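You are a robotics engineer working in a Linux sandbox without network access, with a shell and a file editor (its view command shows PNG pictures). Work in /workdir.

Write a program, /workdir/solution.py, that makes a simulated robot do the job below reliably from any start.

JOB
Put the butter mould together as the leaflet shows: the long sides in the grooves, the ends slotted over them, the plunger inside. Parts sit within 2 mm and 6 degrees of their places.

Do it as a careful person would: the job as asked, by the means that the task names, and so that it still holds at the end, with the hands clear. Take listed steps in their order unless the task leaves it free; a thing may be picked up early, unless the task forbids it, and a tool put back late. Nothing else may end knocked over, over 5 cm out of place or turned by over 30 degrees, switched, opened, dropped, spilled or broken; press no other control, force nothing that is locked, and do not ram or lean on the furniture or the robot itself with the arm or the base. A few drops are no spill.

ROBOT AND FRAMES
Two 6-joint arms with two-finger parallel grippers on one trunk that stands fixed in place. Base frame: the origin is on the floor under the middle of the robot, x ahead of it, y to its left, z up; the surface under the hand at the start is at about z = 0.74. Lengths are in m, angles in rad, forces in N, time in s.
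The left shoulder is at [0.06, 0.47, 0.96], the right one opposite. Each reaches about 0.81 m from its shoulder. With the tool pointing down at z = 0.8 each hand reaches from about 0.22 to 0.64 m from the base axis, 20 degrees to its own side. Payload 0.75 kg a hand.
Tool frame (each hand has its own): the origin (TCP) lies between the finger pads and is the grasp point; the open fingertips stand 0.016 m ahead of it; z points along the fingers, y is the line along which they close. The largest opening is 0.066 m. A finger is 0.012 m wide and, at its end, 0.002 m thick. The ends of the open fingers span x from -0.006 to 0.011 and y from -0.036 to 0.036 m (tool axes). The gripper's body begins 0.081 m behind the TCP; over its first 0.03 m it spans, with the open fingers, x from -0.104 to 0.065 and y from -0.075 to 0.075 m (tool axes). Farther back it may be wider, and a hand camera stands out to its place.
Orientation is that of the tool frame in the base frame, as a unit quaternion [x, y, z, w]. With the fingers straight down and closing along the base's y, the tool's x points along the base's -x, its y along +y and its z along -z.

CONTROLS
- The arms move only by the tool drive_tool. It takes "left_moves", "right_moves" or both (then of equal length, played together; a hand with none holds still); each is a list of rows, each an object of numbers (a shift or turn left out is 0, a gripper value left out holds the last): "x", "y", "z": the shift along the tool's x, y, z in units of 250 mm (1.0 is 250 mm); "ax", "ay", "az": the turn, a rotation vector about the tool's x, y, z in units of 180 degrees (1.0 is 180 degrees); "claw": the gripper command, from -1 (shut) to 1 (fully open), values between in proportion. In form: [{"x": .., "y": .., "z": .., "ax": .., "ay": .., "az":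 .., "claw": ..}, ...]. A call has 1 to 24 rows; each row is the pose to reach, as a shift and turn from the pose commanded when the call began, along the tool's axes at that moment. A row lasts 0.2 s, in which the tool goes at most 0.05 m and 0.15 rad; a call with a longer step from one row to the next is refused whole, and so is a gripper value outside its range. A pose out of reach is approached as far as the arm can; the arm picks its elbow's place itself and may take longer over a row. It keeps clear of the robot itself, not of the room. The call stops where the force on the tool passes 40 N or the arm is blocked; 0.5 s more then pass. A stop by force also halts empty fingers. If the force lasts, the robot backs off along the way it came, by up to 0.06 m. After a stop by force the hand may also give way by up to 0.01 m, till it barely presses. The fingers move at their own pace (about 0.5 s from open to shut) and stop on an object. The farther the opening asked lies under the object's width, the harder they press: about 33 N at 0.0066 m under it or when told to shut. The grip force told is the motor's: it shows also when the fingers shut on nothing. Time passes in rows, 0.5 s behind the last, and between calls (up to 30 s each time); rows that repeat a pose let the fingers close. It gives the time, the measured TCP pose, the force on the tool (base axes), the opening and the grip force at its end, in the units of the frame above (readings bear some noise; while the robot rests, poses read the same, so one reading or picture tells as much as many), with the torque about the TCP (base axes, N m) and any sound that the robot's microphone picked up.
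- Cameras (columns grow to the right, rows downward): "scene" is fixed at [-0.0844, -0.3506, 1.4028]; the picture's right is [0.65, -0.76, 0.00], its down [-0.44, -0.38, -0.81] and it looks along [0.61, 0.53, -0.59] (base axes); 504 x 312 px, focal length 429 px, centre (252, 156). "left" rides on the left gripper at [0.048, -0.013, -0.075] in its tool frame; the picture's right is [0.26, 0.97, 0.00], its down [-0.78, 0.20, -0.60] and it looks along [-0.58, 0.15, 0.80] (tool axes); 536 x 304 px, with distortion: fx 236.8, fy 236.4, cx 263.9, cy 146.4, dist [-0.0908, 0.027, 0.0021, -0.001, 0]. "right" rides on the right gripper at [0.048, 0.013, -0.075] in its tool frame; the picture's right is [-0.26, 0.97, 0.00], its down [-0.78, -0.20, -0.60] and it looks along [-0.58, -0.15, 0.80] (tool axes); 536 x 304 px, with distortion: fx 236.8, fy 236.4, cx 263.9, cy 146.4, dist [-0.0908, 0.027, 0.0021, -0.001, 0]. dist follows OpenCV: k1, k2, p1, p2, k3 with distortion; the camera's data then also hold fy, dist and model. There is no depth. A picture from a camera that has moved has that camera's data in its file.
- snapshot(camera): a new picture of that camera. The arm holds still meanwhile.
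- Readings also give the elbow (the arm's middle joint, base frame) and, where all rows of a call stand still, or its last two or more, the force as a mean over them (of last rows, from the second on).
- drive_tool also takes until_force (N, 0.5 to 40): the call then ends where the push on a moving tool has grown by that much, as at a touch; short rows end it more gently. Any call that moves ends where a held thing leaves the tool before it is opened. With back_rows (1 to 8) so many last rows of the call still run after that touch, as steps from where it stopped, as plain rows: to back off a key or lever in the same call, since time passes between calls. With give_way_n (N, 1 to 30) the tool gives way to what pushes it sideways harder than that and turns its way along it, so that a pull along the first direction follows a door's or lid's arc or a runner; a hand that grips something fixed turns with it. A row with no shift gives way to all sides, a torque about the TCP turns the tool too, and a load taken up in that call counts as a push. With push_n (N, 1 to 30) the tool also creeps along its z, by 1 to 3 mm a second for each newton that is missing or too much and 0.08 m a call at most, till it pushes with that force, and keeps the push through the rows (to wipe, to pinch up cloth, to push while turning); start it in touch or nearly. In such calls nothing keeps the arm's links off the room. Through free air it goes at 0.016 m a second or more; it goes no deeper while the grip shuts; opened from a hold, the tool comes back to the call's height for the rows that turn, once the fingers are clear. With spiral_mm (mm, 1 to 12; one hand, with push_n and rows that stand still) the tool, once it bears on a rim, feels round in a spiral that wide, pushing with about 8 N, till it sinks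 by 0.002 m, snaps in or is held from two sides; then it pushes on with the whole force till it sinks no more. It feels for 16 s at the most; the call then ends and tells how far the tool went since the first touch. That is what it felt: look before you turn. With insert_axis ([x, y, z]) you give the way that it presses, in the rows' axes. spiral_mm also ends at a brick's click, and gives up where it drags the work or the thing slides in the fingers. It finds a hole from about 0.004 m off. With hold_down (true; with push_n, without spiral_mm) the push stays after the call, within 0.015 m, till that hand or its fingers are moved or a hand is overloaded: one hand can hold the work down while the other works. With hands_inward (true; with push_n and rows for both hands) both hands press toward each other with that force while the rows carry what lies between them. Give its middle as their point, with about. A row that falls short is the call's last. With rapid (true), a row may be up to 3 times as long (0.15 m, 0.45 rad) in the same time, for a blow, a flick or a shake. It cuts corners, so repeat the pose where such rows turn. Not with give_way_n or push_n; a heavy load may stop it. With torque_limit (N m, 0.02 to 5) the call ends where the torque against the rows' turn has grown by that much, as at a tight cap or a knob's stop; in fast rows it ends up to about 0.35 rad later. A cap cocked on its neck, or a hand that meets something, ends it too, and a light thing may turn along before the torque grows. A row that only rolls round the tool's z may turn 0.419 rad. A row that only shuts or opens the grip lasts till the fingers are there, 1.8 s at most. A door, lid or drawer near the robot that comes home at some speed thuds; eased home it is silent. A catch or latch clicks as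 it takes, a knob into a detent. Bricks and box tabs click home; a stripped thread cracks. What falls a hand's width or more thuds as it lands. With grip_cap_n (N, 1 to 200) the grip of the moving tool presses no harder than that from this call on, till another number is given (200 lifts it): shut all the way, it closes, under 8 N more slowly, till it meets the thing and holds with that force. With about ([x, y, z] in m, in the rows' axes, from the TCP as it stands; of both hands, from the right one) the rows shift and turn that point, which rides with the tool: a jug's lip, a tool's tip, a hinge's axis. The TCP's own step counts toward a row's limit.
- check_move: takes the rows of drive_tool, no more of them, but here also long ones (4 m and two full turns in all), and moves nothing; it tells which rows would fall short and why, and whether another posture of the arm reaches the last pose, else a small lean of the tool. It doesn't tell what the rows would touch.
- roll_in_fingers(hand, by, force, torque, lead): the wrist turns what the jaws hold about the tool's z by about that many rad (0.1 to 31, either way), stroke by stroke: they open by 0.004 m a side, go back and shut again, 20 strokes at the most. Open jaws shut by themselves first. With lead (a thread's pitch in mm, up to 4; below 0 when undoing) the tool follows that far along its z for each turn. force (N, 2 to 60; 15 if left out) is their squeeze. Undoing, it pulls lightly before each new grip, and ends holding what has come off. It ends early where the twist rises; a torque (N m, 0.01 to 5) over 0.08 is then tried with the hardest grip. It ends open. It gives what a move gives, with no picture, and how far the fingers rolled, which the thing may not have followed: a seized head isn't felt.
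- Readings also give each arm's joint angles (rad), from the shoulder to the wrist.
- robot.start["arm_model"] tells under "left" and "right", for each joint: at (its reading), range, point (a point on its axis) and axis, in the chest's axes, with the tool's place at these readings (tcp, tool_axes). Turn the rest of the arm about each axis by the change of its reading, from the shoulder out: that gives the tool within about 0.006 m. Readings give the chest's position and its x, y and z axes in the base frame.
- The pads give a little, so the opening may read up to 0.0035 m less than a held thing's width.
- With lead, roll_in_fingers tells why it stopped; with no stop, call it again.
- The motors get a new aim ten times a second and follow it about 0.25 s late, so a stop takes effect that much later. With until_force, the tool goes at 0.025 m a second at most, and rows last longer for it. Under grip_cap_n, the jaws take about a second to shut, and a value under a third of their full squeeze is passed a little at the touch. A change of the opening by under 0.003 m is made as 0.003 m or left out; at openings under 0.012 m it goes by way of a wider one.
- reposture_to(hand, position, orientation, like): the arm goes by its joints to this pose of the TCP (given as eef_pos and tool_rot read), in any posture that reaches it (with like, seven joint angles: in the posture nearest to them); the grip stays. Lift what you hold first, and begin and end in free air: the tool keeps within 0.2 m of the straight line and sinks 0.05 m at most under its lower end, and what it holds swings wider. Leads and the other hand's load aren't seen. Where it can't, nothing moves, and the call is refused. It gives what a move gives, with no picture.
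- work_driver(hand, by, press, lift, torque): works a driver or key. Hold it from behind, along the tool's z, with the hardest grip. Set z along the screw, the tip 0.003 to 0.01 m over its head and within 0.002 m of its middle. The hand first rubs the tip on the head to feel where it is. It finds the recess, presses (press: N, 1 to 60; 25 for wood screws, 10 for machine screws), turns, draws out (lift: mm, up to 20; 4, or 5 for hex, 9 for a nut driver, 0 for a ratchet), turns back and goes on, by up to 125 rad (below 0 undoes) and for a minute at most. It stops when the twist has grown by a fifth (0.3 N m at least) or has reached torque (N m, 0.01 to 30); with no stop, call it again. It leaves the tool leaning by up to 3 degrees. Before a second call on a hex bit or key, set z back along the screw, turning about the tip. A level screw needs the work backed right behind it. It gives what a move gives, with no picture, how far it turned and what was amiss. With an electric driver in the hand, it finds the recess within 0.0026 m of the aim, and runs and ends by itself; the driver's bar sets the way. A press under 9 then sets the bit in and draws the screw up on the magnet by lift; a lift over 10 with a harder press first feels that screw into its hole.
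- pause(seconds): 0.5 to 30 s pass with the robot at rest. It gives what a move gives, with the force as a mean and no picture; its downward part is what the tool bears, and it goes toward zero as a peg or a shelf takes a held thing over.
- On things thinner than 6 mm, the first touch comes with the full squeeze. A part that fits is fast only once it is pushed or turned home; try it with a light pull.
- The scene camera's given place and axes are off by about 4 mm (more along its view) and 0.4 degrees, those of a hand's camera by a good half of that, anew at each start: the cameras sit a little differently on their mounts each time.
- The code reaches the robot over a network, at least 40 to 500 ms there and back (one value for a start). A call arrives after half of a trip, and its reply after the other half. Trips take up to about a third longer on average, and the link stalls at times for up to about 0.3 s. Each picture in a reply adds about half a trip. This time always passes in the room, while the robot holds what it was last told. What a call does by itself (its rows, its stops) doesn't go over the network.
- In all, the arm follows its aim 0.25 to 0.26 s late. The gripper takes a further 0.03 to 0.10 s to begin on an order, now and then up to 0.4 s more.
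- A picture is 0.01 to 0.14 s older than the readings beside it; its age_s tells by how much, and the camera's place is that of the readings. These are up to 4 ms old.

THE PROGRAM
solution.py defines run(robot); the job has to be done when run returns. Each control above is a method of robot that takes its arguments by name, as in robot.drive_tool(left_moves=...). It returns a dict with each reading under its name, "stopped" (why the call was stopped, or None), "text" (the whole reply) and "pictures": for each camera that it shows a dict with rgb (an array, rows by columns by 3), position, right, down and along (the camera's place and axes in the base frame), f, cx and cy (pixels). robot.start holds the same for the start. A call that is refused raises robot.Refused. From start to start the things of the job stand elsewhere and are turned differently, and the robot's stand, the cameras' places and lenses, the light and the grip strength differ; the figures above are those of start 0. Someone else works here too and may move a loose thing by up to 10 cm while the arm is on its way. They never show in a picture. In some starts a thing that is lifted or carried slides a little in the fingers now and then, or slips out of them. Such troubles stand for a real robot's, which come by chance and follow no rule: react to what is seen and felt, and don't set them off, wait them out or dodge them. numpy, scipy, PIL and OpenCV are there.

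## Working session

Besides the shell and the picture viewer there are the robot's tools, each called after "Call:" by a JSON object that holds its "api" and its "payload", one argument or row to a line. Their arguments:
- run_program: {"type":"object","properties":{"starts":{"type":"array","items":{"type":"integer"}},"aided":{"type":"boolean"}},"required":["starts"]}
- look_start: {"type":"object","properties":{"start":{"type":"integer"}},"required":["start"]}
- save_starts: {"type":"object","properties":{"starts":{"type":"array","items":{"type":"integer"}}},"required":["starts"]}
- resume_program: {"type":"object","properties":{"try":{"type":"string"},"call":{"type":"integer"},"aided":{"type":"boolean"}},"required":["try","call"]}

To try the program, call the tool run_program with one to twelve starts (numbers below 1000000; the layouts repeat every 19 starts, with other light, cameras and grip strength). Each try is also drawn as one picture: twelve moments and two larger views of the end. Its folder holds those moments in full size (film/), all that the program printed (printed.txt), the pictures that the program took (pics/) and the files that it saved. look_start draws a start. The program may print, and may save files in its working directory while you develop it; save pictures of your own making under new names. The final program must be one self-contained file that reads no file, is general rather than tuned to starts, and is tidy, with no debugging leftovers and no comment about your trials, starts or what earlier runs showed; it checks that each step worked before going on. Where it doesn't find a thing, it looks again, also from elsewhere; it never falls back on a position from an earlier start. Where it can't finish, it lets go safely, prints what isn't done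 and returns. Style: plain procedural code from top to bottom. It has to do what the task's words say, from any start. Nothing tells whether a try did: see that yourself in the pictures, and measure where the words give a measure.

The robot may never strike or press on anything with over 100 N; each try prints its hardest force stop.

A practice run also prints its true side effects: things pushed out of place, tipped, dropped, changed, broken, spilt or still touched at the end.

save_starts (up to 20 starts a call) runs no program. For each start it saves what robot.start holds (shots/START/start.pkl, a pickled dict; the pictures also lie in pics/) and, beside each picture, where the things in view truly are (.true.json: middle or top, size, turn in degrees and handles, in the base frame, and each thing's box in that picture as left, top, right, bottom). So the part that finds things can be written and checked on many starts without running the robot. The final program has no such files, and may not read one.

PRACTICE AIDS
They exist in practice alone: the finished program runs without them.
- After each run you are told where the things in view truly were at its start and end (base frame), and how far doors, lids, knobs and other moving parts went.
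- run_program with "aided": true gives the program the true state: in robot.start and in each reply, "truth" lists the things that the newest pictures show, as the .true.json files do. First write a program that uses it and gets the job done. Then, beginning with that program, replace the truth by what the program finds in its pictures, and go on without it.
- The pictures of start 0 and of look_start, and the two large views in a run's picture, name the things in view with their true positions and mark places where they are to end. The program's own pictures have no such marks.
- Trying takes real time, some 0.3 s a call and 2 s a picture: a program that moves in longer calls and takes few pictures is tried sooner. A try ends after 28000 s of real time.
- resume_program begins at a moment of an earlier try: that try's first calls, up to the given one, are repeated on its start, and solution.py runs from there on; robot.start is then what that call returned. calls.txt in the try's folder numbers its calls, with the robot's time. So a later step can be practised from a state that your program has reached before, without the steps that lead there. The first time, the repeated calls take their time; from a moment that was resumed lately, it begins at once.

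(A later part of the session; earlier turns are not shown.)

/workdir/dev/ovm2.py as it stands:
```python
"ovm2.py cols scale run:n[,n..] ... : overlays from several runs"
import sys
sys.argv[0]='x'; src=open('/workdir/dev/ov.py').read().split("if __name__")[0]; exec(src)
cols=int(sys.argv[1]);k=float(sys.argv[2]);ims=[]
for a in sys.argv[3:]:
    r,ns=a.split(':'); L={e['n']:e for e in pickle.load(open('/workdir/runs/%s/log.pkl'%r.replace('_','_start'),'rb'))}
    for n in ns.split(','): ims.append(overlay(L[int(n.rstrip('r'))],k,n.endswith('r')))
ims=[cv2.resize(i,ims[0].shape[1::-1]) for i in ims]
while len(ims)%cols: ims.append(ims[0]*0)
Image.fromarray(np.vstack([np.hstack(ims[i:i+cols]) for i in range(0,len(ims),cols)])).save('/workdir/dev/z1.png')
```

View /workdir/runs/049_start310/film.png

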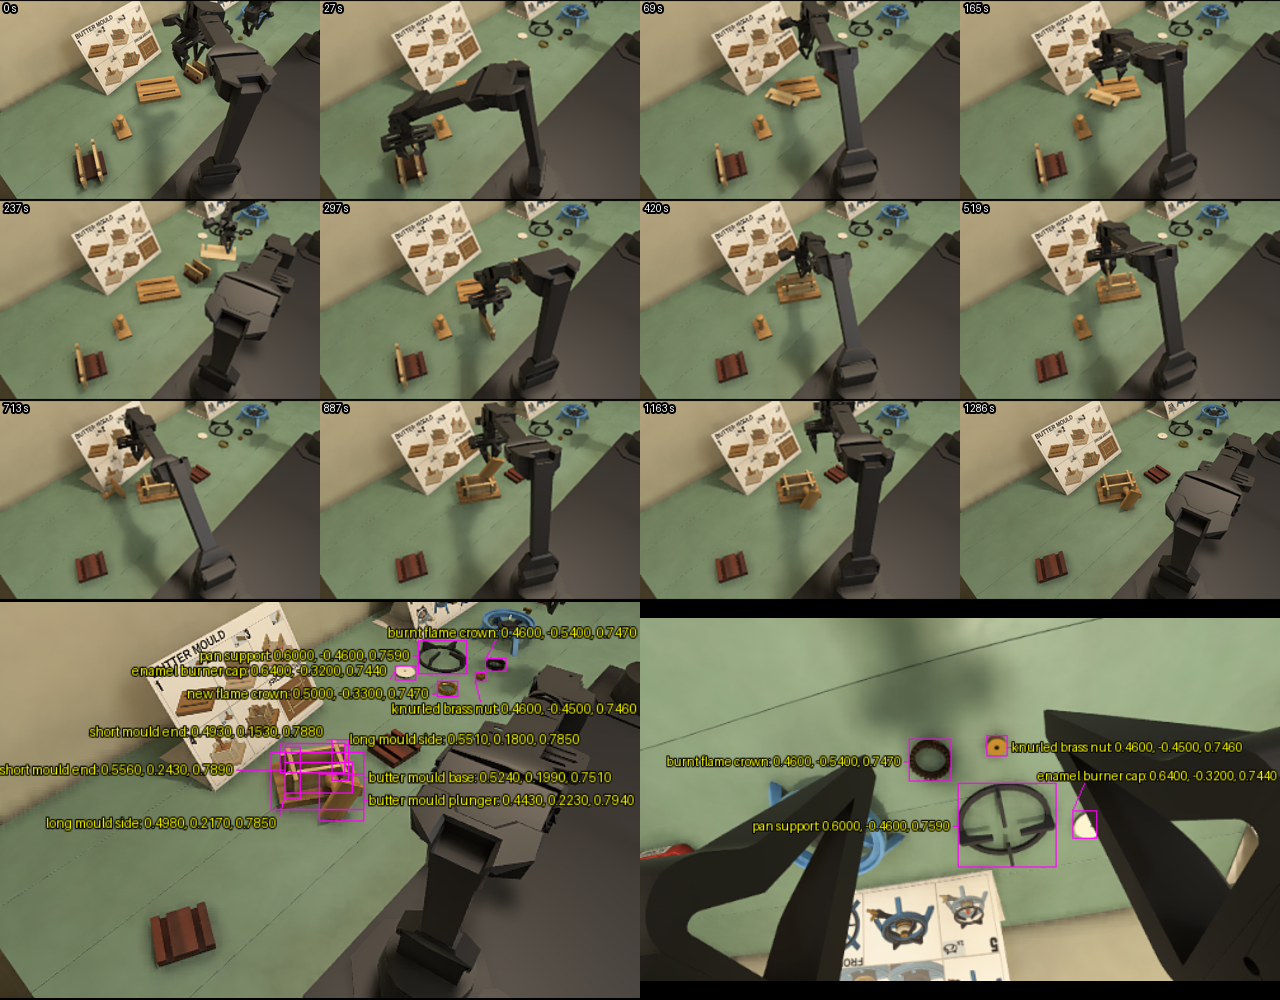

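```bash
cd /workdir; python dev/ovm2.py 3 1 049_310:115,116,117,118,119,127; grep -v "HOVER\|DOWN\|VIEW" runs/049_start301/dbg.txt | awk '/INJECTED drop of end/{f=1} f' | grep -v "sight.* ok " | cut -c1-200 | head -90
```

```text
c117 p37 TROUBLE the left arm was stopped: INJECTED drop of end 2
c117 p37 CHECKPOINT recover
c127 p38 sight left base FAILED fits 5 m0.55 s88 z3.0 moved [-0.0 -0.0 -0.0 | 0.00 0.00 -0.00]
c129 p39 CHECKPOINT find_lost
c136 p42 SEARCH end 2  e0.87 s62 [547.6 147.7 779.6 | -50.62 150.98 -46.14] true-est [-21.  74.   9.] tilt 90  16s
c138 p43 SEARCH end 2 hint e0.90 s49 [519.8 157.9 783.7 | 6.72 -3.28 35.68] true-est [ 18.  56. -43.] tilt 90  19s
c140 p44 SEARCH end 2 hint e0.99 s49 [518.1 238.1 764.4 | 82.64 26.82 29.03] true-est [ 3. -6.  1.] tilt 90  21s
c142 p45 SEARCH end 2  e0.99 s33 [518.1 237.1 766.0 | 87.57 28.29 28.61] true-est [ 3. -5.  1.] tilt 90  13s
c144 p46 SEARCH end 2 hint e0.86 s64 [533.6 135.7 782.8 | 134.37 41.90 11.32] true-est [-5. 90.  4.] tilt 90  18s
c146 p47 SEARCH end 2 hint e0.90 s111 [521.3 135.0 770.0 | -23.12 5.96 33.35] true-est [ 16.  66. -27.] tilt 90  16s
c148 p48 SEARCH end 2  e0.97 s35 [553.2 122.1 738.1 | 16.96 -32.89 -138.30] true-est [-7. 80.  6.] tilt 90  18s
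c150 p49 SEARCH end 2 hint e0.97 s58 [536.5 169.1 767.6 | 19.65 9.99 -143.40] true-est [  6.  47. -26.] tilt 90  19s
c152 p50 SEARCH end 2 hint e0.97 s33 [518.3 238.1 764.6 | 84.85 27.67 28.52] true-est [ 3. -6.  1.] tilt 90  13s
c154 p51 SEARCH end 2  e0.87 s65 [546.8 148.2 780.5 | 140.18 47.41 19.80] true-est [-20.  73.   8.] tilt 90  14s
c156 p52 SEARCH end 2 hint e0.93 s110 [518.0 130.8 857.0 | 131.74 40.58 -80.59] true-est [ 38.  94. -78.] tilt 90  16s
c158 p53 SEARCH end 2 hint e0.80 s72 [519.6 180.3 816.2 | 3.59 3.39 34.87] true-est [ 15.  32. -75.] tilt 90  16s
c160 p54 SEARCH end 2  e0.77 s44 [464.0 227.7 787.5 | 19.64 13.62 -138.30] true-est [ 78. -10. -45.] tilt 90  13s
c162 p55 SEARCH end 2 hint e0.92 s28 [518.1 236.5 766.6 | 87.10 28.76 28.64] true-est [ 3. -4.  1.] tilt 90  13s
c164 p56 SEARCH end 2 hint e0.98 s55 [516.5 238.4 768.0 | 87.42 28.27 29.14] true-est [ 5. -6. -1.] tilt 90  21s
c164 p56 NOTE found end 2 [516.5 238.4 768.0 | 87.42 28.27 29.14]
c164 p56 NOTE take off ['end 2']
c164 p56 CHECKPOINT fetch end 2
c164 p56 CHECKPOINT take end 2
c166 p57 GRIP end 2 left None at [517.4 237.9 765.6 | 86.64 28.16 28.71]
c169 p57 CHECKPOINT take end 2
c171 p58 SEARCH end 2  e0.87 s34 [516.3 194.7 757.1 | 2.86 -12.77 53.25] true-est [  3.  49. -16.] tilt 90  21s
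c173 p59 SEARCH end 2 hint e0.87 s40 [513.1 198.4 778.0 | -1.22 -2.67 46.57] true-est [  3.  42. -37.] tilt 90  17s
c173 p59 NOTE found end 2 [513.1 198.4 778.0 | -1.22 -2.67 46.57]
c177 p61 sight left end 2 FAILED fits 5 m0.64 s54 z0.5 moved [-0.0 0.0 0.0 | 0.00 0.00 0.00]
c181 p63 sight left end 2 FAILED fits 5 m0.42 s42 z1.4 moved [0.0 -0.0 0.0 | 0.00 0.00 0.00]
c181 p63 TROUBLE the end 2 isn't as it was
c181 p63 CHECKPOINT recover
c193 p65 CHECKPOINT find_lost
c200 p68 SEARCH end 2  e0.77 s65 [445.0 277.3 762.4 | 2.45 4.32 -132.12] true-est [ 70. -36. -22.] tilt 90  11s
c202 p69 SEARCH end 2 hint e0.96 s40 [457.5 242.2 786.4 | 3.37 -12.39 -133.61] true-est [ 60.  -6. -45.] tilt 90  12s
c204 p70 SEARCH end 2 hint e0.98 s37 [490.5 264.8 768.1 | -42.83 100.03 -99.52] true-est [ 5. -7. -1.] tilt 90  18s
c206 p71 SEARCH end 2  e0.99 s28 [491.9 263.8 764.8 | 84.73 35.99 36.77] true-est [ 4. -6.  2.] tilt 90  9s
c208 p72 SEARCH end 2 hint e0.93 s47 [490.2 265.6 769.6 | 85.71 36.66 36.27] true-est [ 6. -8. -2.] tilt 90  14s
c208 p72 NOTE found end 2 [490.2 265.6 769.6 | 85.71 36.66 36.27]
c208 p72 NOTE take off ['end 2']
c208 p72 CHECKPOINT fetch end 2
c208 p72 CHECKPOINT take end 2
c210 p73 GRIP end 2 left None at [490.6 264.7 766.7 | 84.70 36.36 36.28]
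c213 p73 CHECKPOINT take end 2
c215 p74 SEARCH end 2  e0.82 s36 [506.1 222.5 751.3 | -0.07 -8.56 62.72] true-est [-12.  49. -10.] tilt 90  18s
c217 p75 SEARCH end 2 hint False False ['[ 524. -249.  774.] yaw 15.0 tilt 0', '[491. 270. 767.] yaw 59.0 tilt 90'] 16s
c219 p76 SEARCH end 2 hint e0.84 s68 [502.7 264.2 805.9 | 8.90 0.44 -118.57] true-est [ -9.   8. -65.] tilt 90  21s
c221 p77 SEARCH end 2  e0.98 s75 [407.5 236.4 827.4 | 4.24 -2.89 58.46] true-est [ 84.  36. -87.] tilt 90  19s
c223 p78 SEARCH end 2 hint e0.78 s33 [501.5 230.5 761.1 | 14.35 6.55 -112.77] true-est [ -7.  45. -20.] tilt 90  22s
c225 p79 SEARCH end 2 hint e0.81 s60 [482.8 218.3 780.7 | 0.85 -2.83 -121.71] true-est [  9.  51. -40.] tilt 90  23s
c227 p80 SEARCH end 2  e0.95 s52 [416.6 304.8 900.9 | -58.75 98.21 33.74] true-est [  61.  -55. -124.] tilt 90  24s
c229 p81 SEARCH end 2 hint e0.79 s57 [479.5 287.5 747.7 | 56.61 -96.56 -88.26] true-est [ 34. -31.  22.] tilt 90  17s
c231 p82 SEARCH end 2 hint e0.86 s32 [511.6 216.8 749.0 | -2.62 -6.28 62.67] true-est [-18.  54.  -8.] tilt 90  21s
c233 p83 SEARCH end 2  e0.91 s32 [520.2 210.0 763.2 | 21.68 -28.15 -117.26] true-est [-17.  55. -19.] tilt 90  24s
c235 p84 SEARCH end 2 hint e0.76 s84 [462.5 249.1 778.3 | 66.91 -71.30 -120.76] true-est [ 50.   8. -18.] tilt 90  17s
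c237 p85 SEARCH end 2 hint e0.90 s28 [507.6 215.0 748.2 | -2.23 -6.86 62.04] true-est [-14.  56.  -7.] tilt 90  26s
c239 p86 SEARCH end 2  e0.85 s29 [504.9 226.7 750.3 | 3.54 -8.67 62.23] true-est [-12.  47.  -9.] tilt 90  22s
c241 p87 SEARCH end 2 hint False False ['[ 524. -249.  774.] yaw 15.0 tilt 0', '[491. 270. 767.] yaw 59.0 tilt 90'] 18s
c243 p88 SEARCH end 2 hint e0.86 s72 [502.8 264.3 805.0 | 8.66 -0.17 -118.52] true-est [ -9.   7. -64.] tilt 90  23s
c245 p89 SEARCH end 2  e0.89 s61 [525.6 330.1 840.5 | -147.47 50.18 75.78] true-est [-16. -69. -57.] tilt 90  15s
c247 p90 SEARCH end 2 hint e0.97 s82 [454.2 317.6 867.0 | 109.68 63.74 -79.14] true-est [ 50. -27. -91.] tilt 90  19s
c249 p91 SEARCH end 2 hint e0.79 s68 [470.4 288.0 758.0 | 43.55 -78.01 -100.24] true-est [ 42. -31.   2.] tilt 90  20s
c253 p92 SEARCH end 2  False False ['[ 524. -249.  774.] yaw 15.0 tilt 0', '[491. 270. 767.] yaw 59.0 tilt 90'] 14s
c257 p93 SEARCH end 2  False False ['[ 524. -249.  774.] yaw 15.0 tilt 0', '[491. 270. 767.] yaw 59.0 tilt 90'] 21s
c261 p94 SEARCH end 2  e0.79 s24 [392.5 225.1 815.1 | -54.26 77.14 -102.07] true-est [ 76.  57. -53.] tilt 90  19s
c265 p95 SEARCH end 2 hint e0.89 s105 [392.4 248.2 828.8 | 44.27 19.20 -113.88] true-est [109.  35. -82.] tilt 90  18s
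c267 p96 SEARCH end 2 hint e0.76 s70 [452.6 289.2 799.9 | 88.35 -138.94 -51.53] true-est [ 49. -30. -11.] tilt 90  21s
c269 p97 SEARCH end 2  e0.87 s85 [489.1 333.4 808.6 | 15.58 43.63 -28.21] true-est [-14. -53. -60.] tilt 90  15s
c271 p98 SEARCH end 2 hint e0.96 s88 [454.4 312.2 867.5 | 112.14 63.21 -76.73] true-est [ 50. -22. -91.] tilt 90  18s
c273 p99 SEARCH end 2 hint e0.94 s39 [448.8 270.5 785.0 | -21.68 -4.10 57.11] true-est [ 48.  -8. -43.] tilt 90  18s
c275 p100 SEARCH end 2  e0.95 s52 [503.4 323.9 785.5 | 5.74 23.07 -31.98] true-est [-21. -49. -43.] tilt 90  18s
c277 p101 SEARCH end 2 hint e0.84 s54 [433.8 292.4 761.2 | 5.99 -11.09 56.88] true-est [ 60. -18. -20.] tilt 90  17s
c279 p102 SEARCH end 2 hint e0.89 s26 [506.0 214.4 750.1 | -2.36 -5.49 61.71] true-est [-12.  56.  -9.] tilt 90  22s
c279 p102 TROUBLE the end 2 wasn't found
c279 p102 CHECKPOINT recover
c288 p104 CHECKPOINT find_lost
c295 p107 SEARCH end 2  e0.99 s37 [463.5 290.3 765.3 | 80.74 45.30 46.54] true-est [ 5. -7.  1.] tilt 90  10s
c297 p108 SEARCH end 2 hint e0.99 s35 [463.5 290.2 766.3 | 80.89 45.63 45.72] true-est [ 5. -7.  1.] tilt 90  10s
c297 p108 NOTE found end 2 [463.5 290.2 766.3 | 80.89 45.63 45.72]
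c297 p108 NOTE take off ['end 2']
c297 p108 CHECKPOINT fetch end 2
c297 p108 CHECKPOINT take end 2
c299 p109 GRIP end 2 left None at [462.8 290.5 766.3 | 80.70 45.51 46.17]
c302 p109 CHECKPOINT take end 2
c304 p110 SEARCH end 2  e0.87 s31 [502.1 242.0 757.2 | 18.87 -26.32 -108.99] true-est [-34.  42. -13.] tilt 90  17s
c306 p111 SEARCH end 2 hint e0.83 s82 [386.5 285.6 757.3 | 7.95 4.13 68.18] true-est [ 67.   4. -16.] tilt 90  18s
c308 p112 SEARCH end 2 hint e0.80 s100 [433.2 304.3 780.4 | 67.11 -96.07 -76.83] true-est [ 48. -26.  -7.] tilt 90  22s
c310 p113 SEARCH end 2  e0.97 s52 [381.6 250.8 839.8 | 9.89 -16.10 66.45] true-est [ 79.  45. -98.] tilt 90  17s
c312 p114 SEARCH end 2 hint e0.93 s29 [501.6 236.1 755.1 | 13.90 -30.97 -110.15] true-est [-34.  45. -11.] tilt 90  21s
c314 p115 SEARCH end 2 hint e0.99 s51 [489.9 232.0 763.7 | 13.75 -25.33 -110.13] true-est [-23.  51. -21.] tilt 90  17s
```

View /workdir/dev/z1.png

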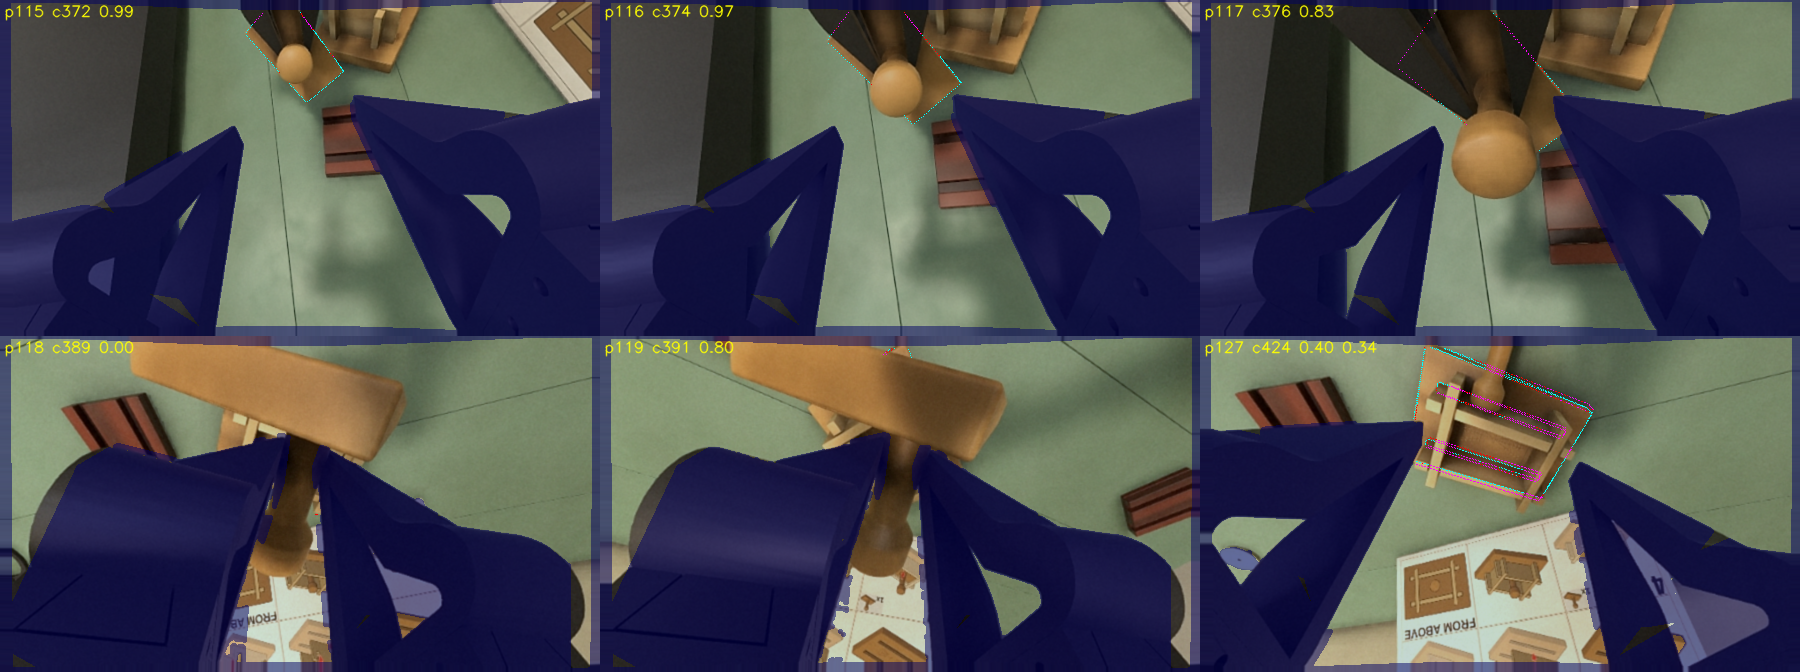

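```bash
cd /workdir; for s in 304 306 307 308 311; do echo "== $s"; grep -B3 "TROUBLE" runs/049_start$s/dbg.txt | grep -v "CHECKPOINT\|HOVER\|DOWN" | cut -c1-170; done | head -120
```

```text
== 304
c173 p65 SEAT long 2 5.7
c175 p66 sight left base ok fits 1 m1.00 s192 z0.4 moved [-0.1 -0.1 0.0 | 0.00 -0.00 -0.04]
c175 p66 part long 2 ok e0.89 s93 moved [0.1 0.2 0.4 | -0.07 -0.31 0.39] true-est [-5. 11.  1.] tilt 2
c175 p66 TROUBLE the long 2 didn't go in
--
c442 p163 sight left end 2 ok fits 1 m0.99 s114 z0.8 moved [-0.2 0.7 0.0 | -0.00 0.00 -0.11]
c444 p164 sight left end 2 ok fits 1 m0.98 s129 z0.9 moved [-0.2 0.5 0.0 | -0.00 -0.00 0.03]
c447 p165 part end 2 ok e0.96 s60 moved [-0.1 0.0 1.9 | -0.30 0.11 -0.29] true-est [4. 4. 3.] tilt 0
c450 p165 TROUBLE the left arm was stopped: INJECTED drop of end 2
--
c591 p212 sight left end 1 ok fits 1 m0.98 s117 z0.7 moved [0.1 0.3 0.0 | 0.00 0.00 -0.10]
c593 p213 sight left end 1 ok fits 1 m0.99 s128 z0.8 moved [-0.0 0.5 0.0 | -0.00 -0.00 0.03]
c596 p214 part end 1 ok e0.98 s63 moved [-0.1 0.1 0.9 | -0.13 -0.36 -0.19] true-est [4. 5. 2.] tilt 0
c599 p214 TROUBLE the left arm was stopped: INJECTED drop of end 1
--
c635 p226 sight right end 1 ok fits 1 m0.90 s148 z1.6 moved [-0.1 1.6 0.2 | 0.42 -0.05 0.81]
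c637 p227 sight right end 1 ok fits 1 m0.90 s181 z1.2 moved [0.0 -0.1 0.2 | 0.09 -0.05 -0.28]
c639 p228 sight right end 1 ok fits 1 m0.89 s173 z0.7 moved [-0.0 -0.1 -0.1 | 0.03 -0.02 -0.08]
c642 p228 TROUBLE the fingers missed the end 1
--
c665 p233 sight right end 1 ok fits 1 m0.91 s149 z4.6 moved [1.1 0.5 -2.7 | 0.18 0.26 0.17]
c667 p234 sight right end 1 ok fits 1 m0.89 s158 z3.0 moved [0.9 -0.2 -0.6 | 0.17 0.05 0.02]
c669 p235 sight right end 1 ok fits 1 m0.90 s164 z1.3 moved [0.2 -0.1 -0.1 | -0.12 0.06 -0.02]
c672 p235 TROUBLE the fingers missed the end 1
== 306
c9 p3 sight left base ok fits 1 m1.00 s239 z2.5 moved [0.9 -0.8 -0.0 | -0.00 0.00 0.30]
c11 p4 sight left base ok fits 4 m0.77 s103 z0.6 moved [-43.9 -17.2 -0.0 | 0.00 -0.00 0.61]
c11 p4 TROUBLE the base has moved
--
c108 p34 sight left end 2 ok fits 1 m0.99 s141 z1.2 moved [0.4 -0.5 0.0 | 0.00 0.01 -0.04]
c110 p35 sight left end 2 ok fits 1 m0.98 s133 z0.9 moved [0.1 -0.3 0.0 | 0.00 0.00 -0.04]
c113 p36 part end 2 ok e0.98 s74 moved [0.4 -0.1 0.5 | 0.12 0.13 -0.05] true-est [ 6. -0.  1.] tilt 0
c116 p36 TROUBLE the left arm was stopped: INJECTED drop of end 2
--
c330 p97 sight left plunger ok fits 1 m0.98 s76 z0.8 moved [-1.4 0.3 0.0 | 0.00 -0.00 -0.12]
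c332 p98 sight left plunger ok fits 1 m0.99 s124 z1.0 moved [-0.4 -0.3 0.0 | 0.01 -0.00 0.10]
c335 p99 part plunger ok e0.91 s113 moved [-0.0 0.2 0.7 | 0.58 0.01 -0.06] true-est [5. 1. 1.] tilt 0
c338 p99 TROUBLE the left arm was stopped: INJECTED drop of plunger
--
c367 p107 sight right base ok fits 1 m0.94 s247 z0.5 moved [0.4 0.2 -0.0 | 0.00 -0.00 -0.11]
c367 p107 GRIP plunger right [0.0 13.0 36.0 | 69.28 -69.28 69.28] at [398.9 60.3 767.7 | 99.01 -1.77 -1.83]
c369 p108 sight right plunger ok fits 1 m0.90 s66 z2.2 moved [0.8 13.3 5.8 | 3.94 0.67 -1.19]
c369 p108 TROUBLE the plunger has moved
== 307
c187 p63 sight left end 2 ok fits 1 m1.00 s119 z0.9 moved [0.2 -0.0 0.0 | -0.00 -0.00 -0.10]
c189 p64 sight left end 2 ok fits 1 m0.98 s132 z1.1 moved [0.9 0.3 0.0 | 0.00 0.00 -0.04]
c192 p65 part end 2 ok e0.99 s77 moved [-1.2 -0.3 0.7 | -0.57 1.28 -0.17] true-est [-4. -1.  2.] tilt 1
c195 p65 TROUBLE the left arm was stopped: INJECTED drop of end 2
--
c458 p158 sight left base FAILED fits 5 m0.50 s62 z1.3 moved [0.0 0.0 0.0 | -0.00 -0.00 -0.00]
c458 p158 part end 2 ok e0.90 s56 moved [-0.0 -0.1 0.0 | 0.01 0.05 0.04] true-est [ 2. -1.  2.] tilt 1
c458 p158 TROUBLE the base has moved
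--
c540 p178 sight left end 1 ok fits 1 m1.00 s118 z1.0 moved [-0.3 -0.3 -0.0 | -0.00 0.00 -0.07]
c542 p179 sight left end 1 ok fits 1 m0.98 s135 z1.2 moved [1.2 0.2 0.0 | 0.00 0.01 -0.02]
c545 p180 part end 1 ok e0.98 s72 moved [-0.8 -0.1 1.0 | -0.15 0.75 -0.06] true-est [-2.  0.  2.] tilt 0
c548 p180 TROUBLE the left arm was stopped: INJECTED drop of end 1
--
c669 p214 sight left plunger ok fits 1 m1.00 s92 z1.2 moved [1.8 -2.3 -0.0 | 0.00 0.00 2.04]
c669 p214 GRIP plunger left [0.0 0.0 71.0 | 127.28 -127.28 -0.00] at [597.3 421.3 740.0 | 0.00 -0.00 -9.17]
c671 p215 sight left plunger ok fits 3 m0.99 s63 z0.2 moved [-14.8 -32.9 0.0 | -0.00 0.00 1.35]
c671 p215 TROUBLE the plunger has moved
== 308
c139 p45 sight left end 2 ok fits 1 m0.98 s112 z1.5 moved [-0.9 1.3 -0.0 | -0.01 0.00 -0.06]
c141 p46 sight left end 2 ok fits 1 m0.98 s127 z0.7 moved [-0.7 -0.0 -0.0 | -0.00 -0.00 -0.00]
c144 p47 part end 2 ok e0.97 s78 moved [0.8 -0.0 0.8 | -0.10 -0.52 -0.03] true-est [-2. -8.  0.] tilt 0
c147 p47 TROUBLE the left arm was stopped: INJECTED drop of end 2
--
c312 p94 part end 1 ok e0.65 s64 moved [0.6 -0.3 -0.1 | -0.39 -0.05 0.11] true-est [ 1. -9.  1.] tilt 13
c312 p94 GRIP end 1 right [0.0 0.0 34.6 | 0.00 153.00 0.00] at [607.1 -126.9 748.0 | -0.00 -0.00 -13.46]
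c314 p95 sight right end rack FAILED fits 5 m0.53 s70 z4.0 moved [0.0 0.0 0.0 | -0.00 -0.00 -0.00]
c314 p95 TROUBLE the end rack has moved
--
c335 p99 GRIP end 1 right [0.0 0.0 34.6 | 0.00 153.00 0.00] at [607.3 -126.5 748.0 | -0.00 -0.00 -13.42]
c337 p100 sight right end rack ok fits 5 m0.58 s72 z2.6 moved [-0.8 0.7 0.0 | -0.01 -0.00 -0.54]
c339 p101 sight right end rack FAILED fits 5 m0.32 s44 z3.7 moved [0.0 0.0 -0.0 | -0.00 -0.00 -0.00]
c339 p101 TROUBLE the end rack has moved
--
c360 p105 part end 1 ok e0.63 s59 moved [1.0 -0.4 -0.1 | -0.47 0.00 0.09] true-est [  1. -10.   1.] tilt 13
c360 p105 GRIP end 1 right [0.0 0.0 34.6 | 0.00 153.00 0.00] at [607.0 -125.7 748.0 | -0.01 -0.00 -13.95]
c362 p106 sight right end rack FAILED fits 5 m0.57 s70 z2.6 moved [-0.0 -0.0 0.0 | -0.00 0.00 0.00]
c362 p106 TROUBLE the end rack has moved
--
c397 p117 sight right end 1 ok fits 3 m0.97 s105 z0.3 moved [-0.3 -2.0 -0.7 | 0.14 -0.45 1.44]
c399 p118 sight right end 1 ok fits 3 m0.95 s104 z0.2 moved [0.4 -5.8 -0.9 | -0.07 -0.51 2.81]
c401 p119 sight right end 1 ok fits 3 m0.95 s102 z0.2 moved [-0.1 -3.4 -0.8 | -0.00 -0.43 1.78]
c401 p119 TROUBLE the end 1 has moved
--
c438 p131 sight right end 1 ok fits 1 m0.95 s103 z3.6 moved [4.6 -3.3 -0.3 | -0.05 -0.10 -0.48]
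c440 p132 sight right end 1 ok fits 1 m0.93 s97 z3.8 moved [0.3 0.3 -0.1 | -0.01 -0.01 0.07]
c442 p133 sight right end 1 ok fits 3 m0.96 s105 z0.1 moved [2.9 -0.4 0.3 | -0.53 0.49 -0.54]
c442 p133 TROUBLE the end 1 has moved
--
c530 p161 sight left end 1 ok fits 1 m0.99 s134 z0.8 moved [0.2 0.3 -0.0 | -0.00 0.00 -0.00]
c532 p162 sight left end 1 ok fits 1 m0.98 s128 z0.6 moved [0.2 -0.1 0.0 | -0.00 0.00 0.01]
c535 p163 part end 1 SLID(0.30/25) e0.99 s71 moved [2.2 0.3 -14.5 | 0.25 -4.61 -0.34] true-est [ -2.  -8. -15.] tilt 5
c538 p163 TROUBLE the left arm was stopped: INJECTED drop of end 1
== 311
c27 p9 sight left long rack ok fits 1 m0.92 s184 z1.3 moved [-0.8 0.2 0.0 | 0.00 -0.00 0.08]
c29 p10 sight left long rack ok fits 1 m0.93 s192 z0.4 moved [0.0 0.0 -0.0 | -0.00 0.00 -0.01]
c32 p11 part long 1 ok e0.90 s96 moved [0.4 0.7 0.5 | -0.28 0.03 -0.24] true-est [ 4. 10.  1.] tilt 1
c35 p11 TROUBLE the left arm was stopped: INJECTED drop of long 1
--
c451 p150 sight left plunger ok fits 1 m0.96 s118 z1.0 moved [-0.1 -0.6 -0.0 | 0.01 0.00 0.11]
c453 p151 sight left plunger ok fits 1 m0.92 s107 z0.6 moved [0.1 -0.4 0.0 | 0.00 0.00 0.05]
c456 p152 part plunger ok e0.98 s96 moved [-0.4 0.1 0.4 | 0.45 0.18 -0.17] true-est [7. 5. 1.] tilt 1
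c459 p152 TROUBLE the left arm was stopped: INJECTED drop of plunger
--
c486 p160 sight left base ok fits 1 m0.93 s265 z0.4 moved [0.5 -0.4 -0.0 | 0.00 -0.00 0.05]
c486 p160 GRIP plunger left [-0.0 13.0 36.0 | 69.28 69.28 -69.28] at [412.7 243.1 767.5 | 46.03 113.60 91.69]
c488 p161 sight left plunger ok fits 1 m0.94 s76 z2.6 moved [-8.2 16.9 -1.8 | -1.82 0.51 1.84]
c488 p161 TROUBLE the plunger has moved
--
c507 p166 sight left plunger ok fits 1 m0.94 s75 z1.4 moved [-3.3 8.3 -0.8 | -1.02 0.78 2.75]
c509 p167 sight left plunger ok fits 2 m0.91 s114 z4.9 moved [-3.2 1.1 -0.8 | -0.57 -0.04 -1.46]
c511 p168 sight left plunger ok fits 1 m0.90 s117 z1.9 moved [-0.5 0.5 -0.2 | -0.19 0.07 0.24]
c511 p168 TROUBLE the plunger has moved
--
c538 p176 sight left base ok fits 1 m0.89 s254 z0.3 moved [0.3 -0.2 -0.0 | 0.00 0.00 0.12]
```

```bash
cd /workdir; ls -la runs/049*/log.pkl; for s in 304 306 307 308 309 311; do echo "== $s"; grep "SEARCH\|GRIP\|NOTE" runs/049_start$s/dbg.txt | cut -c1-140; done | head -120
```

```text
-rw-r--r-- 1 agent agent 134947853 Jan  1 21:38 runs/049_start301/log.pkl
-rw-r--r-- 1 agent agent 159429814 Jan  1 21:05 runs/049_start304/log.pkl
-rw-r--r-- 1 agent agent  77833018 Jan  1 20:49 runs/049_start306/log.pkl
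-rw-r--r-- 1 agent agent 135617835 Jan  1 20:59 runs/049_start307/log.pkl
-rw-r--r-- 1 agent agent 114244914 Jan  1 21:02 runs/049_start308/log.pkl
-rw-r--r-- 1 agent agent  77705478 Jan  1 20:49 runs/049_start309/log.pkl
-rw-r--r-- 1 agent agent  98082825 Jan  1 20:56 runs/049_start310/log.pkl
-rw-r--r-- 1 agent agent 138804783 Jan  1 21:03 runs/049_start311/log.pkl
== 304
c9 p3 GRIP long 2 left [-20.0 0.0 42.0 | 0.00 180.00 0.00] at [438.2 539.2 748.0 | 0.01 -0.00 -18.70]
c299 p113 GRIP long 1 left [-20.0 0.0 42.0 | 0.00 180.00 0.00] at [460.6 592.2 748.0 | 0.01 0.00 -18.57]
c422 p157 GRIP end 2 right [0.0 0.0 34.6 | 0.00 180.00 0.00] at [522.6 -182.8 748.0 | -0.00 -0.00 19.18]
c440 p162 GRIP end 2 left [0.0 0.0 34.6 | 0.00 180.00 0.00] at [340.8 -26.6 740.0 | -0.00 -0.00 22.79]
c467 p169 SEARCH end 2  e0.93 s41 [472.4 86.9 759.1 | 16.58 -19.19 -24.36] true-est [-12.  21.  27.] tilt 30  11s
c469 p170 SEARCH end 2 hint e0.81 s62 [433.8 85.9 842.1 | -152.31 41.80 -12.65] true-est [11.  9. -8.] tilt 30  14s
c471 p171 SEARCH end 2 hint e0.99 s77 [457.8 105.9 786.4 | -10.96 -37.77 146.24] true-est [-0.  8.  1.] tilt 30  13s
c471 p171 NOTE found end 2 [457.8 105.9 786.4 | -10.96 -37.77 146.24]
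c471 p171 NOTE take off ['end 2']
c473 p172 GRIP end 2 left [0.0 0.0 34.6 | 180.00 0.00 0.00] at [456.8 107.9 786.1 | -10.67 -38.12 146.16]
c503 p183 GRIP end 2 left [0.0 0.0 34.6 | 180.00 0.00 0.00] at [357.7 451.2 740.0 | -0.00 -0.00 175.80]
c567 p204 GRIP end 1 right [0.0 0.0 34.6 | 0.00 180.00 0.00] at [503.6 -129.1 748.0 | -0.00 -0.00 18.32]
c589 p211 GRIP end 1 left [0.0 0.0 34.6 | 0.00 180.00 0.00] at [342.6 -25.6 740.0 | -0.00 -0.00 22.87]
c616 p218 SEARCH end 1  e1.00 s74 [252.2 54.2 742.5 | 4.88 -121.83 -125.32] true-est [2. 5. 2.] tilt 90  16s
c618 p219 SEARCH end 1 hint e0.90 s60 [510.7 52.7 823.3 | -9.98 21.19 -47.67] true-est [-17. 147. -60.] tilt 0  17s
c620 p220 SEARCH end 1 hint e0.94 s66 [252.8 51.1 744.1 | 7.12 -125.15 -122.84] true-est [1. 8. 1.] tilt 90  15s
c622 p221 SEARCH end 1  e0.98 s74 [250.1 56.3 742.7 | 6.23 -112.95 -133.20] true-est [ 4.  3. -2.] tilt 90  13s
c624 p222 SEARCH end 1 hint e0.88 s82 [252.8 53.3 744.1 | 5.89 -123.34 -123.93] true-est [1. 6. 1.] tilt 90  16s
c624 p222 NOTE found end 1 [252.8 53.3 744.1 | 5.89 -123.34 -123.93]
c633 p225 GRIP end 1 right [17.0 18.0 26.3 | 90.00 0.00 0.00] at [253.0 56.1 744.1 | 6.95 -122.91 -123.49]
c663 p232 GRIP end 1 right [17.0 18.0 26.3 | 90.00 0.00 0.00] at [253.9 56.3 745.1 | 7.12 -123.53 -122.34]
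c691 p239 SEARCH end 1  e0.98 s85 [268.0 22.3 739.6 | 23.82 -110.72 -120.15] true-est [1. 5. 3.] tilt 90  16s
c693 p240 SEARCH end 1 hint e0.84 s131 [265.7 25.4 745.1 | 20.38 -117.16 -113.52] true-est [3. 2. 1.] tilt 90  17s
c693 p240 NOTE found end 1 [265.7 25.4 745.1 | 20.38 -117.16 -113.52]
c703 p243 GRIP end 1 right [17.0 18.0 26.3 | 90.00 0.00 0.00] at [265.7 26.7 743.2 | 21.23 -113.92 -115.95]
c743 p253 GRIP end 1 left [0.0 0.0 34.6 | 180.00 0.00 0.00] at [360.6 450.0 740.0 | -0.00 0.00 175.51]
c798 p269 GRIP plunger left [0.0 0.0 71.0 | 127.28 127.28 0.00] at [511.0 337.5 740.0 | -0.00 0.00 10.39]
== 306
c23 p6 GRIP long 2 left [-20.0 0.0 42.0 | 0.00 180.00 0.00] at [429.5 533.9 748.0 | 0.01 -0.00 -23.32]
c52 p16 GRIP long 1 left [-20.0 0.0 42.0 | 0.00 180.00 0.00] at [447.2 584.1 748.0 | 0.02 -0.01 -22.77]
c86 p27 GRIP end 2 right [0.0 0.0 34.6 | 0.00 180.00 0.00] at [452.3 -187.9 748.0 | 0.00 0.00 9.77]
c104 p32 GRIP end 2 left [0.0 0.0 34.6 | 180.00 0.00 0.00] at [356.6 0.0 740.0 | 0.00 0.00 56.96]
c133 p40 SEARCH end 2  e0.93 s80 [542.3 326.1 753.2 | -36.48 109.35 -96.34] true-est [ 7. -0.  1.] tilt 96  21s
c135 p41 SEARCH end 2 hint e0.94 s85 [542.9 325.0 753.1 | -35.98 107.38 -98.44] true-est [6. 1. 1.] tilt 96  20s
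c135 p41 NOTE found end 2 [542.9 325.0 753.1 | -35.98 107.38 -98.44]
c143 p44 GRIP end 2 left [-17.0 -18.0 26.3 | -90.00 0.00 0.00] at [542.7 324.6 753.3 | -35.78 108.70 -96.51]
c188 p55 GRIP end 2 left [0.0 0.0 34.6 | 0.00 180.00 0.00] at [356.8 2.1 740.0 | -0.00 0.00 -122.33]
c240 p70 GRIP end 1 right [0.0 0.0 34.6 | 0.00 180.00 0.00] at [442.3 -132.6 748.0 | -0.00 0.00 8.85]
c258 p75 GRIP end 1 left [0.0 0.0 34.6 | 180.00 0.00 0.00] at [357.0 -1.4 740.0 | -0.00 0.00 57.94]
c274 p80 GRIP end 1 left [0.0 0.0 34.6 | 180.00 0.00 0.00] at [361.2 23.5 740.0 | -0.00 -0.00 124.56]
c328 p96 GRIP plunger left [0.0 0.0 71.0 | 127.28 127.28 0.00] at [568.1 373.1 740.0 | -0.00 -0.00 0.38]
c355 p103 SEARCH plunger  e1.00 s82 [397.6 60.1 767.9 | 101.40 -1.63 -1.40] true-est [6. 1. 2.] tilt 101  5s
c357 p104 SEARCH plunger hint e0.94 s62 [397.8 61.0 767.3 | 98.91 -2.52 -1.32] true-est [6. 0. 0.] tilt 101  6s
c357 p104 NOTE found plunger [397.8 61.0 767.3 | 98.91 -2.52 -1.32]
c367 p107 GRIP plunger right [0.0 13.0 36.0 | 69.28 -69.28 69.28] at [398.9 60.3 767.7 | 99.01 -1.77 -1.83]
c390 p112 GRIP plunger right [0.0 13.0 36.0 | 69.28 -69.28 69.28] at [396.4 55.2 777.6 | 101.90 -1.36 -2.16]
c461 p131 NOTE true up plunger [1.35 0.61 0.  ]
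== 307
c9 p3 GRIP long 1 left [-20.0 0.0 42.0 | 0.00 180.00 0.00] at [495.8 620.7 748.0 | 0.01 -0.00 17.65]
c71 p24 GRIP long 2 left [-20.0 0.0 42.0 | 0.00 180.00 0.00] at [512.4 565.9 748.0 | 0.01 -0.01 18.43]
c166 p57 GRIP end 2 right [0.0 0.0 34.6 | 0.00 162.00 0.00] at [619.7 -216.4 748.0 | 0.00 0.00 -37.72]
c185 p62 GRIP end 2 left [0.0 0.0 34.6 | 180.00 0.00 0.00] at [304.8 -49.2 740.0 | -0.00 0.00 59.71]
c212 p69 SEARCH end 2  e0.92 s85 [507.3 118.5 811.5 | -39.28 23.87 131.12] true-est [-2.  0.  1.] tilt 37  19s
c214 p70 SEARCH end 2 hint e0.93 s72 [508.3 118.0 811.9 | -40.26 24.00 130.36] true-est [-3.  0.  1.] tilt 37  13s
c214 p70 NOTE found end 2 [508.3 118.0 811.9 | -40.26 24.00 130.36]
c214 p70 NOTE take off ['end 2']
c216 p71 GRIP end 2 left [0.0 0.0 34.6 | 180.00 0.00 0.00] at [507.6 118.2 811.7 | -39.78 23.99 130.64]
c242 p80 NOTE unseen long 1
c258 p86 NOTE unseen long 1
c274 p92 NOTE unseen long 1
c290 p98 NOTE unseen long 1
c297 p101 SEARCH long 1  e0.91 s68 [433.9 134.8 754.0 | 2.62 -6.33 -131.08] true-est [-1.  0.  1.] tilt 6  17s
c299 p102 SEARCH long 1 hint e0.93 s61 [435.4 134.0 754.5 | -6.55 -3.09 48.76] true-est [-2.  1.  1.] tilt 6  14s
c299 p102 NOTE found long 1 [435.4 134.0 754.5 | -6.55 -3.09 48.76]
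c299 p102 NOTE take off ['long 1']
c301 p103 GRIP long 1 left [0.0 0.0 42.0 | 180.00 0.00 0.00] at [434.4 134.7 754.2 | -5.83 -2.40 48.78]
c320 p109 GRIP long 1 left [20.0 0.0 42.0 | 180.00 0.00 0.00] at [399.6 448.0 740.0 | -0.01 -0.01 176.67]
c342 p116 GRIP long 1 left [20.0 0.0 42.0 | 180.00 0.00 0.00] at [382.6 449.6 740.0 | -0.00 -0.01 176.40]
c404 p139 GRIP end 2 left [0.0 0.0 34.6 | 180.00 0.00 0.00] at [463.5 321.5 740.0 | -0.00 -0.00 160.63]
c506 p168 GRIP end 1 right None at [653.4 -172.6 748.0 | 0.00 -0.00 -37.49]
c518 p171 GRIP end 1 right [0.0 0.0 34.6 | 0.00 147.00 0.00] at [632.2 -178.4 748.0 | -0.00 -0.00 -27.81]
c538 p177 GRIP end 1 left [0.0 0.0 34.6 | 180.00 0.00 0.00] at [306.7 -46.8 740.0 | -0.00 0.00 60.92]
c565 p184 SEARCH end 1  e1.00 s51 [323.1 170.8 741.9 | 22.96 108.96 112.08] true-est [-1.  2.  2.] tilt 90  14s
c567 p185 SEARCH end 1 hint e0.92 s89 [323.9 172.1 742.5 | 27.72 113.19 110.07] true-est [-2.  1.  3.] tilt 90  13s
c567 p185 NOTE found end 1 [323.9 172.1 742.5 | 27.72 113.19 110.07]
c575 p188 GRIP end 1 left [17.0 18.0 26.3 | 90.00 0.00 0.00] at [323.0 171.5 744.6 | 28.18 112.00 112.16]
c623 p201 GRIP end 1 left [0.0 0.0 34.6 | 180.00 0.00 0.00] at [303.4 -46.5 740.0 | -0.00 0.00 60.83]
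c669 p214 GRIP plunger left [0.0 0.0 71.0 | 127.28 -127.28 -0.00] at [597.3 421.3 740.0 | 0.00 -0.00 -9.17]
c690 p220 GRIP plunger left [0.0 0.0 71.0 | 127.28 127.28 0.00] at [556.0 348.3 740.0 | 0.00 0.00 -8.74]
c734 p233 NOTE true up end 1 [0.79 1.19 0.  ]
== 308
c23 p7 GRIP long 2 left [-20.0 0.0 42.0 | 0.00 180.00 0.00] at [553.4 518.1 748.0 | 0.01 -0.00 -10.73]
c62 p20 GRIP long 1 left [-20.0 0.0 42.0 | 0.00 180.00 0.00] at [562.7 572.6 748.0 | 0.01 -0.01 -11.27]
c101 p33 GRIP end 2 right [0.0 0.0 34.6 | 0.00 174.00 0.00] at [588.6 -186.8 748.0 | 0.00 -0.00 -12.74]
c121 p39 GRIP end 2 left [0.0 0.0 34.6 | 0.00 180.00 0.00] at [389.5 4.8 740.0 | -0.00 -0.00 21.87]
c137 p44 GRIP end 2 left [0.0 0.0 34.6 | 0.00 180.00 0.00] at [383.6 -0.7 740.0 | 0.00 0.00 -21.25]
c164 p51 SEARCH end 2  e0.95 s70 [423.0 201.3 820.2 | 76.58 56.18 57.32] true-est [-1. -9. -0.] tilt 90  19s
c166 p52 SEARCH end 2 hint e0.90 s57 [423.6 201.8 817.9 | 74.92 54.64 57.32] true-est [-2. -9.  1.] tilt 90  17s
c166 p52 NOTE found end 2 [423.6 201.8 817.9 | 74.92 54.64 57.32]
c166 p52 NOTE take off ['end 2']
c168 p53 GRIP end 2 left [17.0 18.0 26.3 | 90.00 0.00 0.00] at [422.8 201.6 819.5 | 76.37 56.01 57.02]
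c214 p64 GRIP end 2 left [0.0 0.0 34.6 | 180.00 0.00 0.00] at [344.7 -19.4 740.0 | 0.00 0.00 59.68]
c237 p72 GRIP end 2 left [0.0 0.0 34.6 | 180.00 0.00 0.00] at [341.2 -23.8 740.0 | 0.00 0.00 119.18]
c288 p86 NOTE true up end 2 [-0.79 -1.15 -0.  ]
c312 p94 GRIP end 1 right [0.0 0.0 34.6 | 0.00 153.00 0.00] at [607.1 -126.9 748.0 | -0.00 -0.00 -13.46]
c335 p99 GRIP end 1 right [0.0 0.0 34.6 | 0.00 153.00 0.00] at [607.3 -126.5 748.0 | -0.00 -0.00 -13.42]
c360 p105 GRIP end 1 right [0.0 0.0 34.6 | 0.00 153.00 0.00] at [607.0 -125.7 748.0 | -0.01 -0.00 -13.95]
c383 p110 SEARCH end 1  e0.96 s64 [602.9 -136.9 751.0 | -12.00 1.49 -13.49] true-est [ 4. -4. -2.] tilt 13  17s
c385 p111 SEARCH end 1 hint e0.99 s97 [605.6 -133.5 751.2 | -11.70 1.06 -14.16] true-est [ 1. -8. -2.] tilt 13  17s
c385 p111 NOTE found end 1 [605.6 -133.5 751.2 | -11.70 1.06 -14.16]
c387 p112 GRIP end 1 right [-38.0 0.0 34.6 | 0.00 150.00 0.00] at [603.6 -136.0 751.3 | -11.96 1.68 -13.62]
c422 p123 GRIP end 1 right [0.0 0.0 34.6 | 0.00 153.00 0.00] at [600.5 -148.4 750.6 | -12.75 -0.11 -6.07]
c463 p137 SEARCH end 1  e0.97 s83 [612.3 -148.5 751.1 | -12.87 1.12 -7.82] true-est [ 2. -5. -2.] tilt 14  19s
c465 p138 SEARCH end 1 hint e0.88 s86 [614.8 -144.5 751.4 | 0.18 18.59 170.26] true-est [-0. -9. -2.] tilt 14  21s
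c465 p138 NOTE found end 1 [614.8 -144.5 751.4 | 0.18 18.59 170.26]
c476 p141 GRIP end 1 right [0.0 0.0 34.6 | 171.19 -0.00 -55.62] at [613.2 -147.4 751.0 | 0.90 19.16 170.85]
c508 p153 GRIP end 1 left [0.0 0.0 34.6 | 180.00 0.00 0.00] at [387.1 -0.3 740.0 | 0.00 0.00 -156.86]
c526 p159 GRIP end 1 left [0.0 0.0 34.6 | 180.00 0.00 0.00] at [381.4 0.7 740.0 | 0.00 -0.00 158.99]
c555 p167 SEARCH end 1  e0.98 s82 [429.8 164.1 788.2 | -0.52 -0.49 91.82] true-est [-1. -8.  1.] tilt 0  14s
c557 p168 SEARCH end 1 hint e0.99 s68 [430.5 164.0 788.7 | -0.63 -0.85 91.91] true-est [-1. -8. -0.] tilt 0  14s
c557 p168 NOTE found end 1 [430.5 164.0 788.7 | -0.63 -0.85 91.91]
c557 p168 NOTE take off ['end 1']
c559 p169 GRIP end 1 left [0.0 0.0 34.6 | 180.00 0.00 0.00] at [430.1 163.9 788.5 | -0.54 -0.46 91.85]
c582 p177 GRIP end 1 left [0.0 0.0 34.6 | 180.00 0.00 0.00] at [420.8 351.4 740.0 | 0.00 0.00 161.60]
c629 p190 GRIP plunger left [0.0 0.0 71.0 | 127.28 127.28 0.00] at [607.5 364.5 740.0 | 0.00 0.00 79.62]
== 309
c23 p7 GRIP long 1 left [-20.0 0.0 42.0 | 0.00 180.00 0.00] at [560.6 540.1 748.0 | -0.01 -0.01 30.03]
c51 p14 SEARCH long 1  e0.93 s82 [528.0 219.1 763.1 | 0.35 -0.32 -106.33] true-est [-4.  1. -1.] tilt 0  22s
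c53 p15 SEARCH long 1 hint e0.93 s98 [526.5 219.3 761.8 | 0.80 0.01 -106.15] true-est [-2.  1.  0.] tilt 0  13s
```

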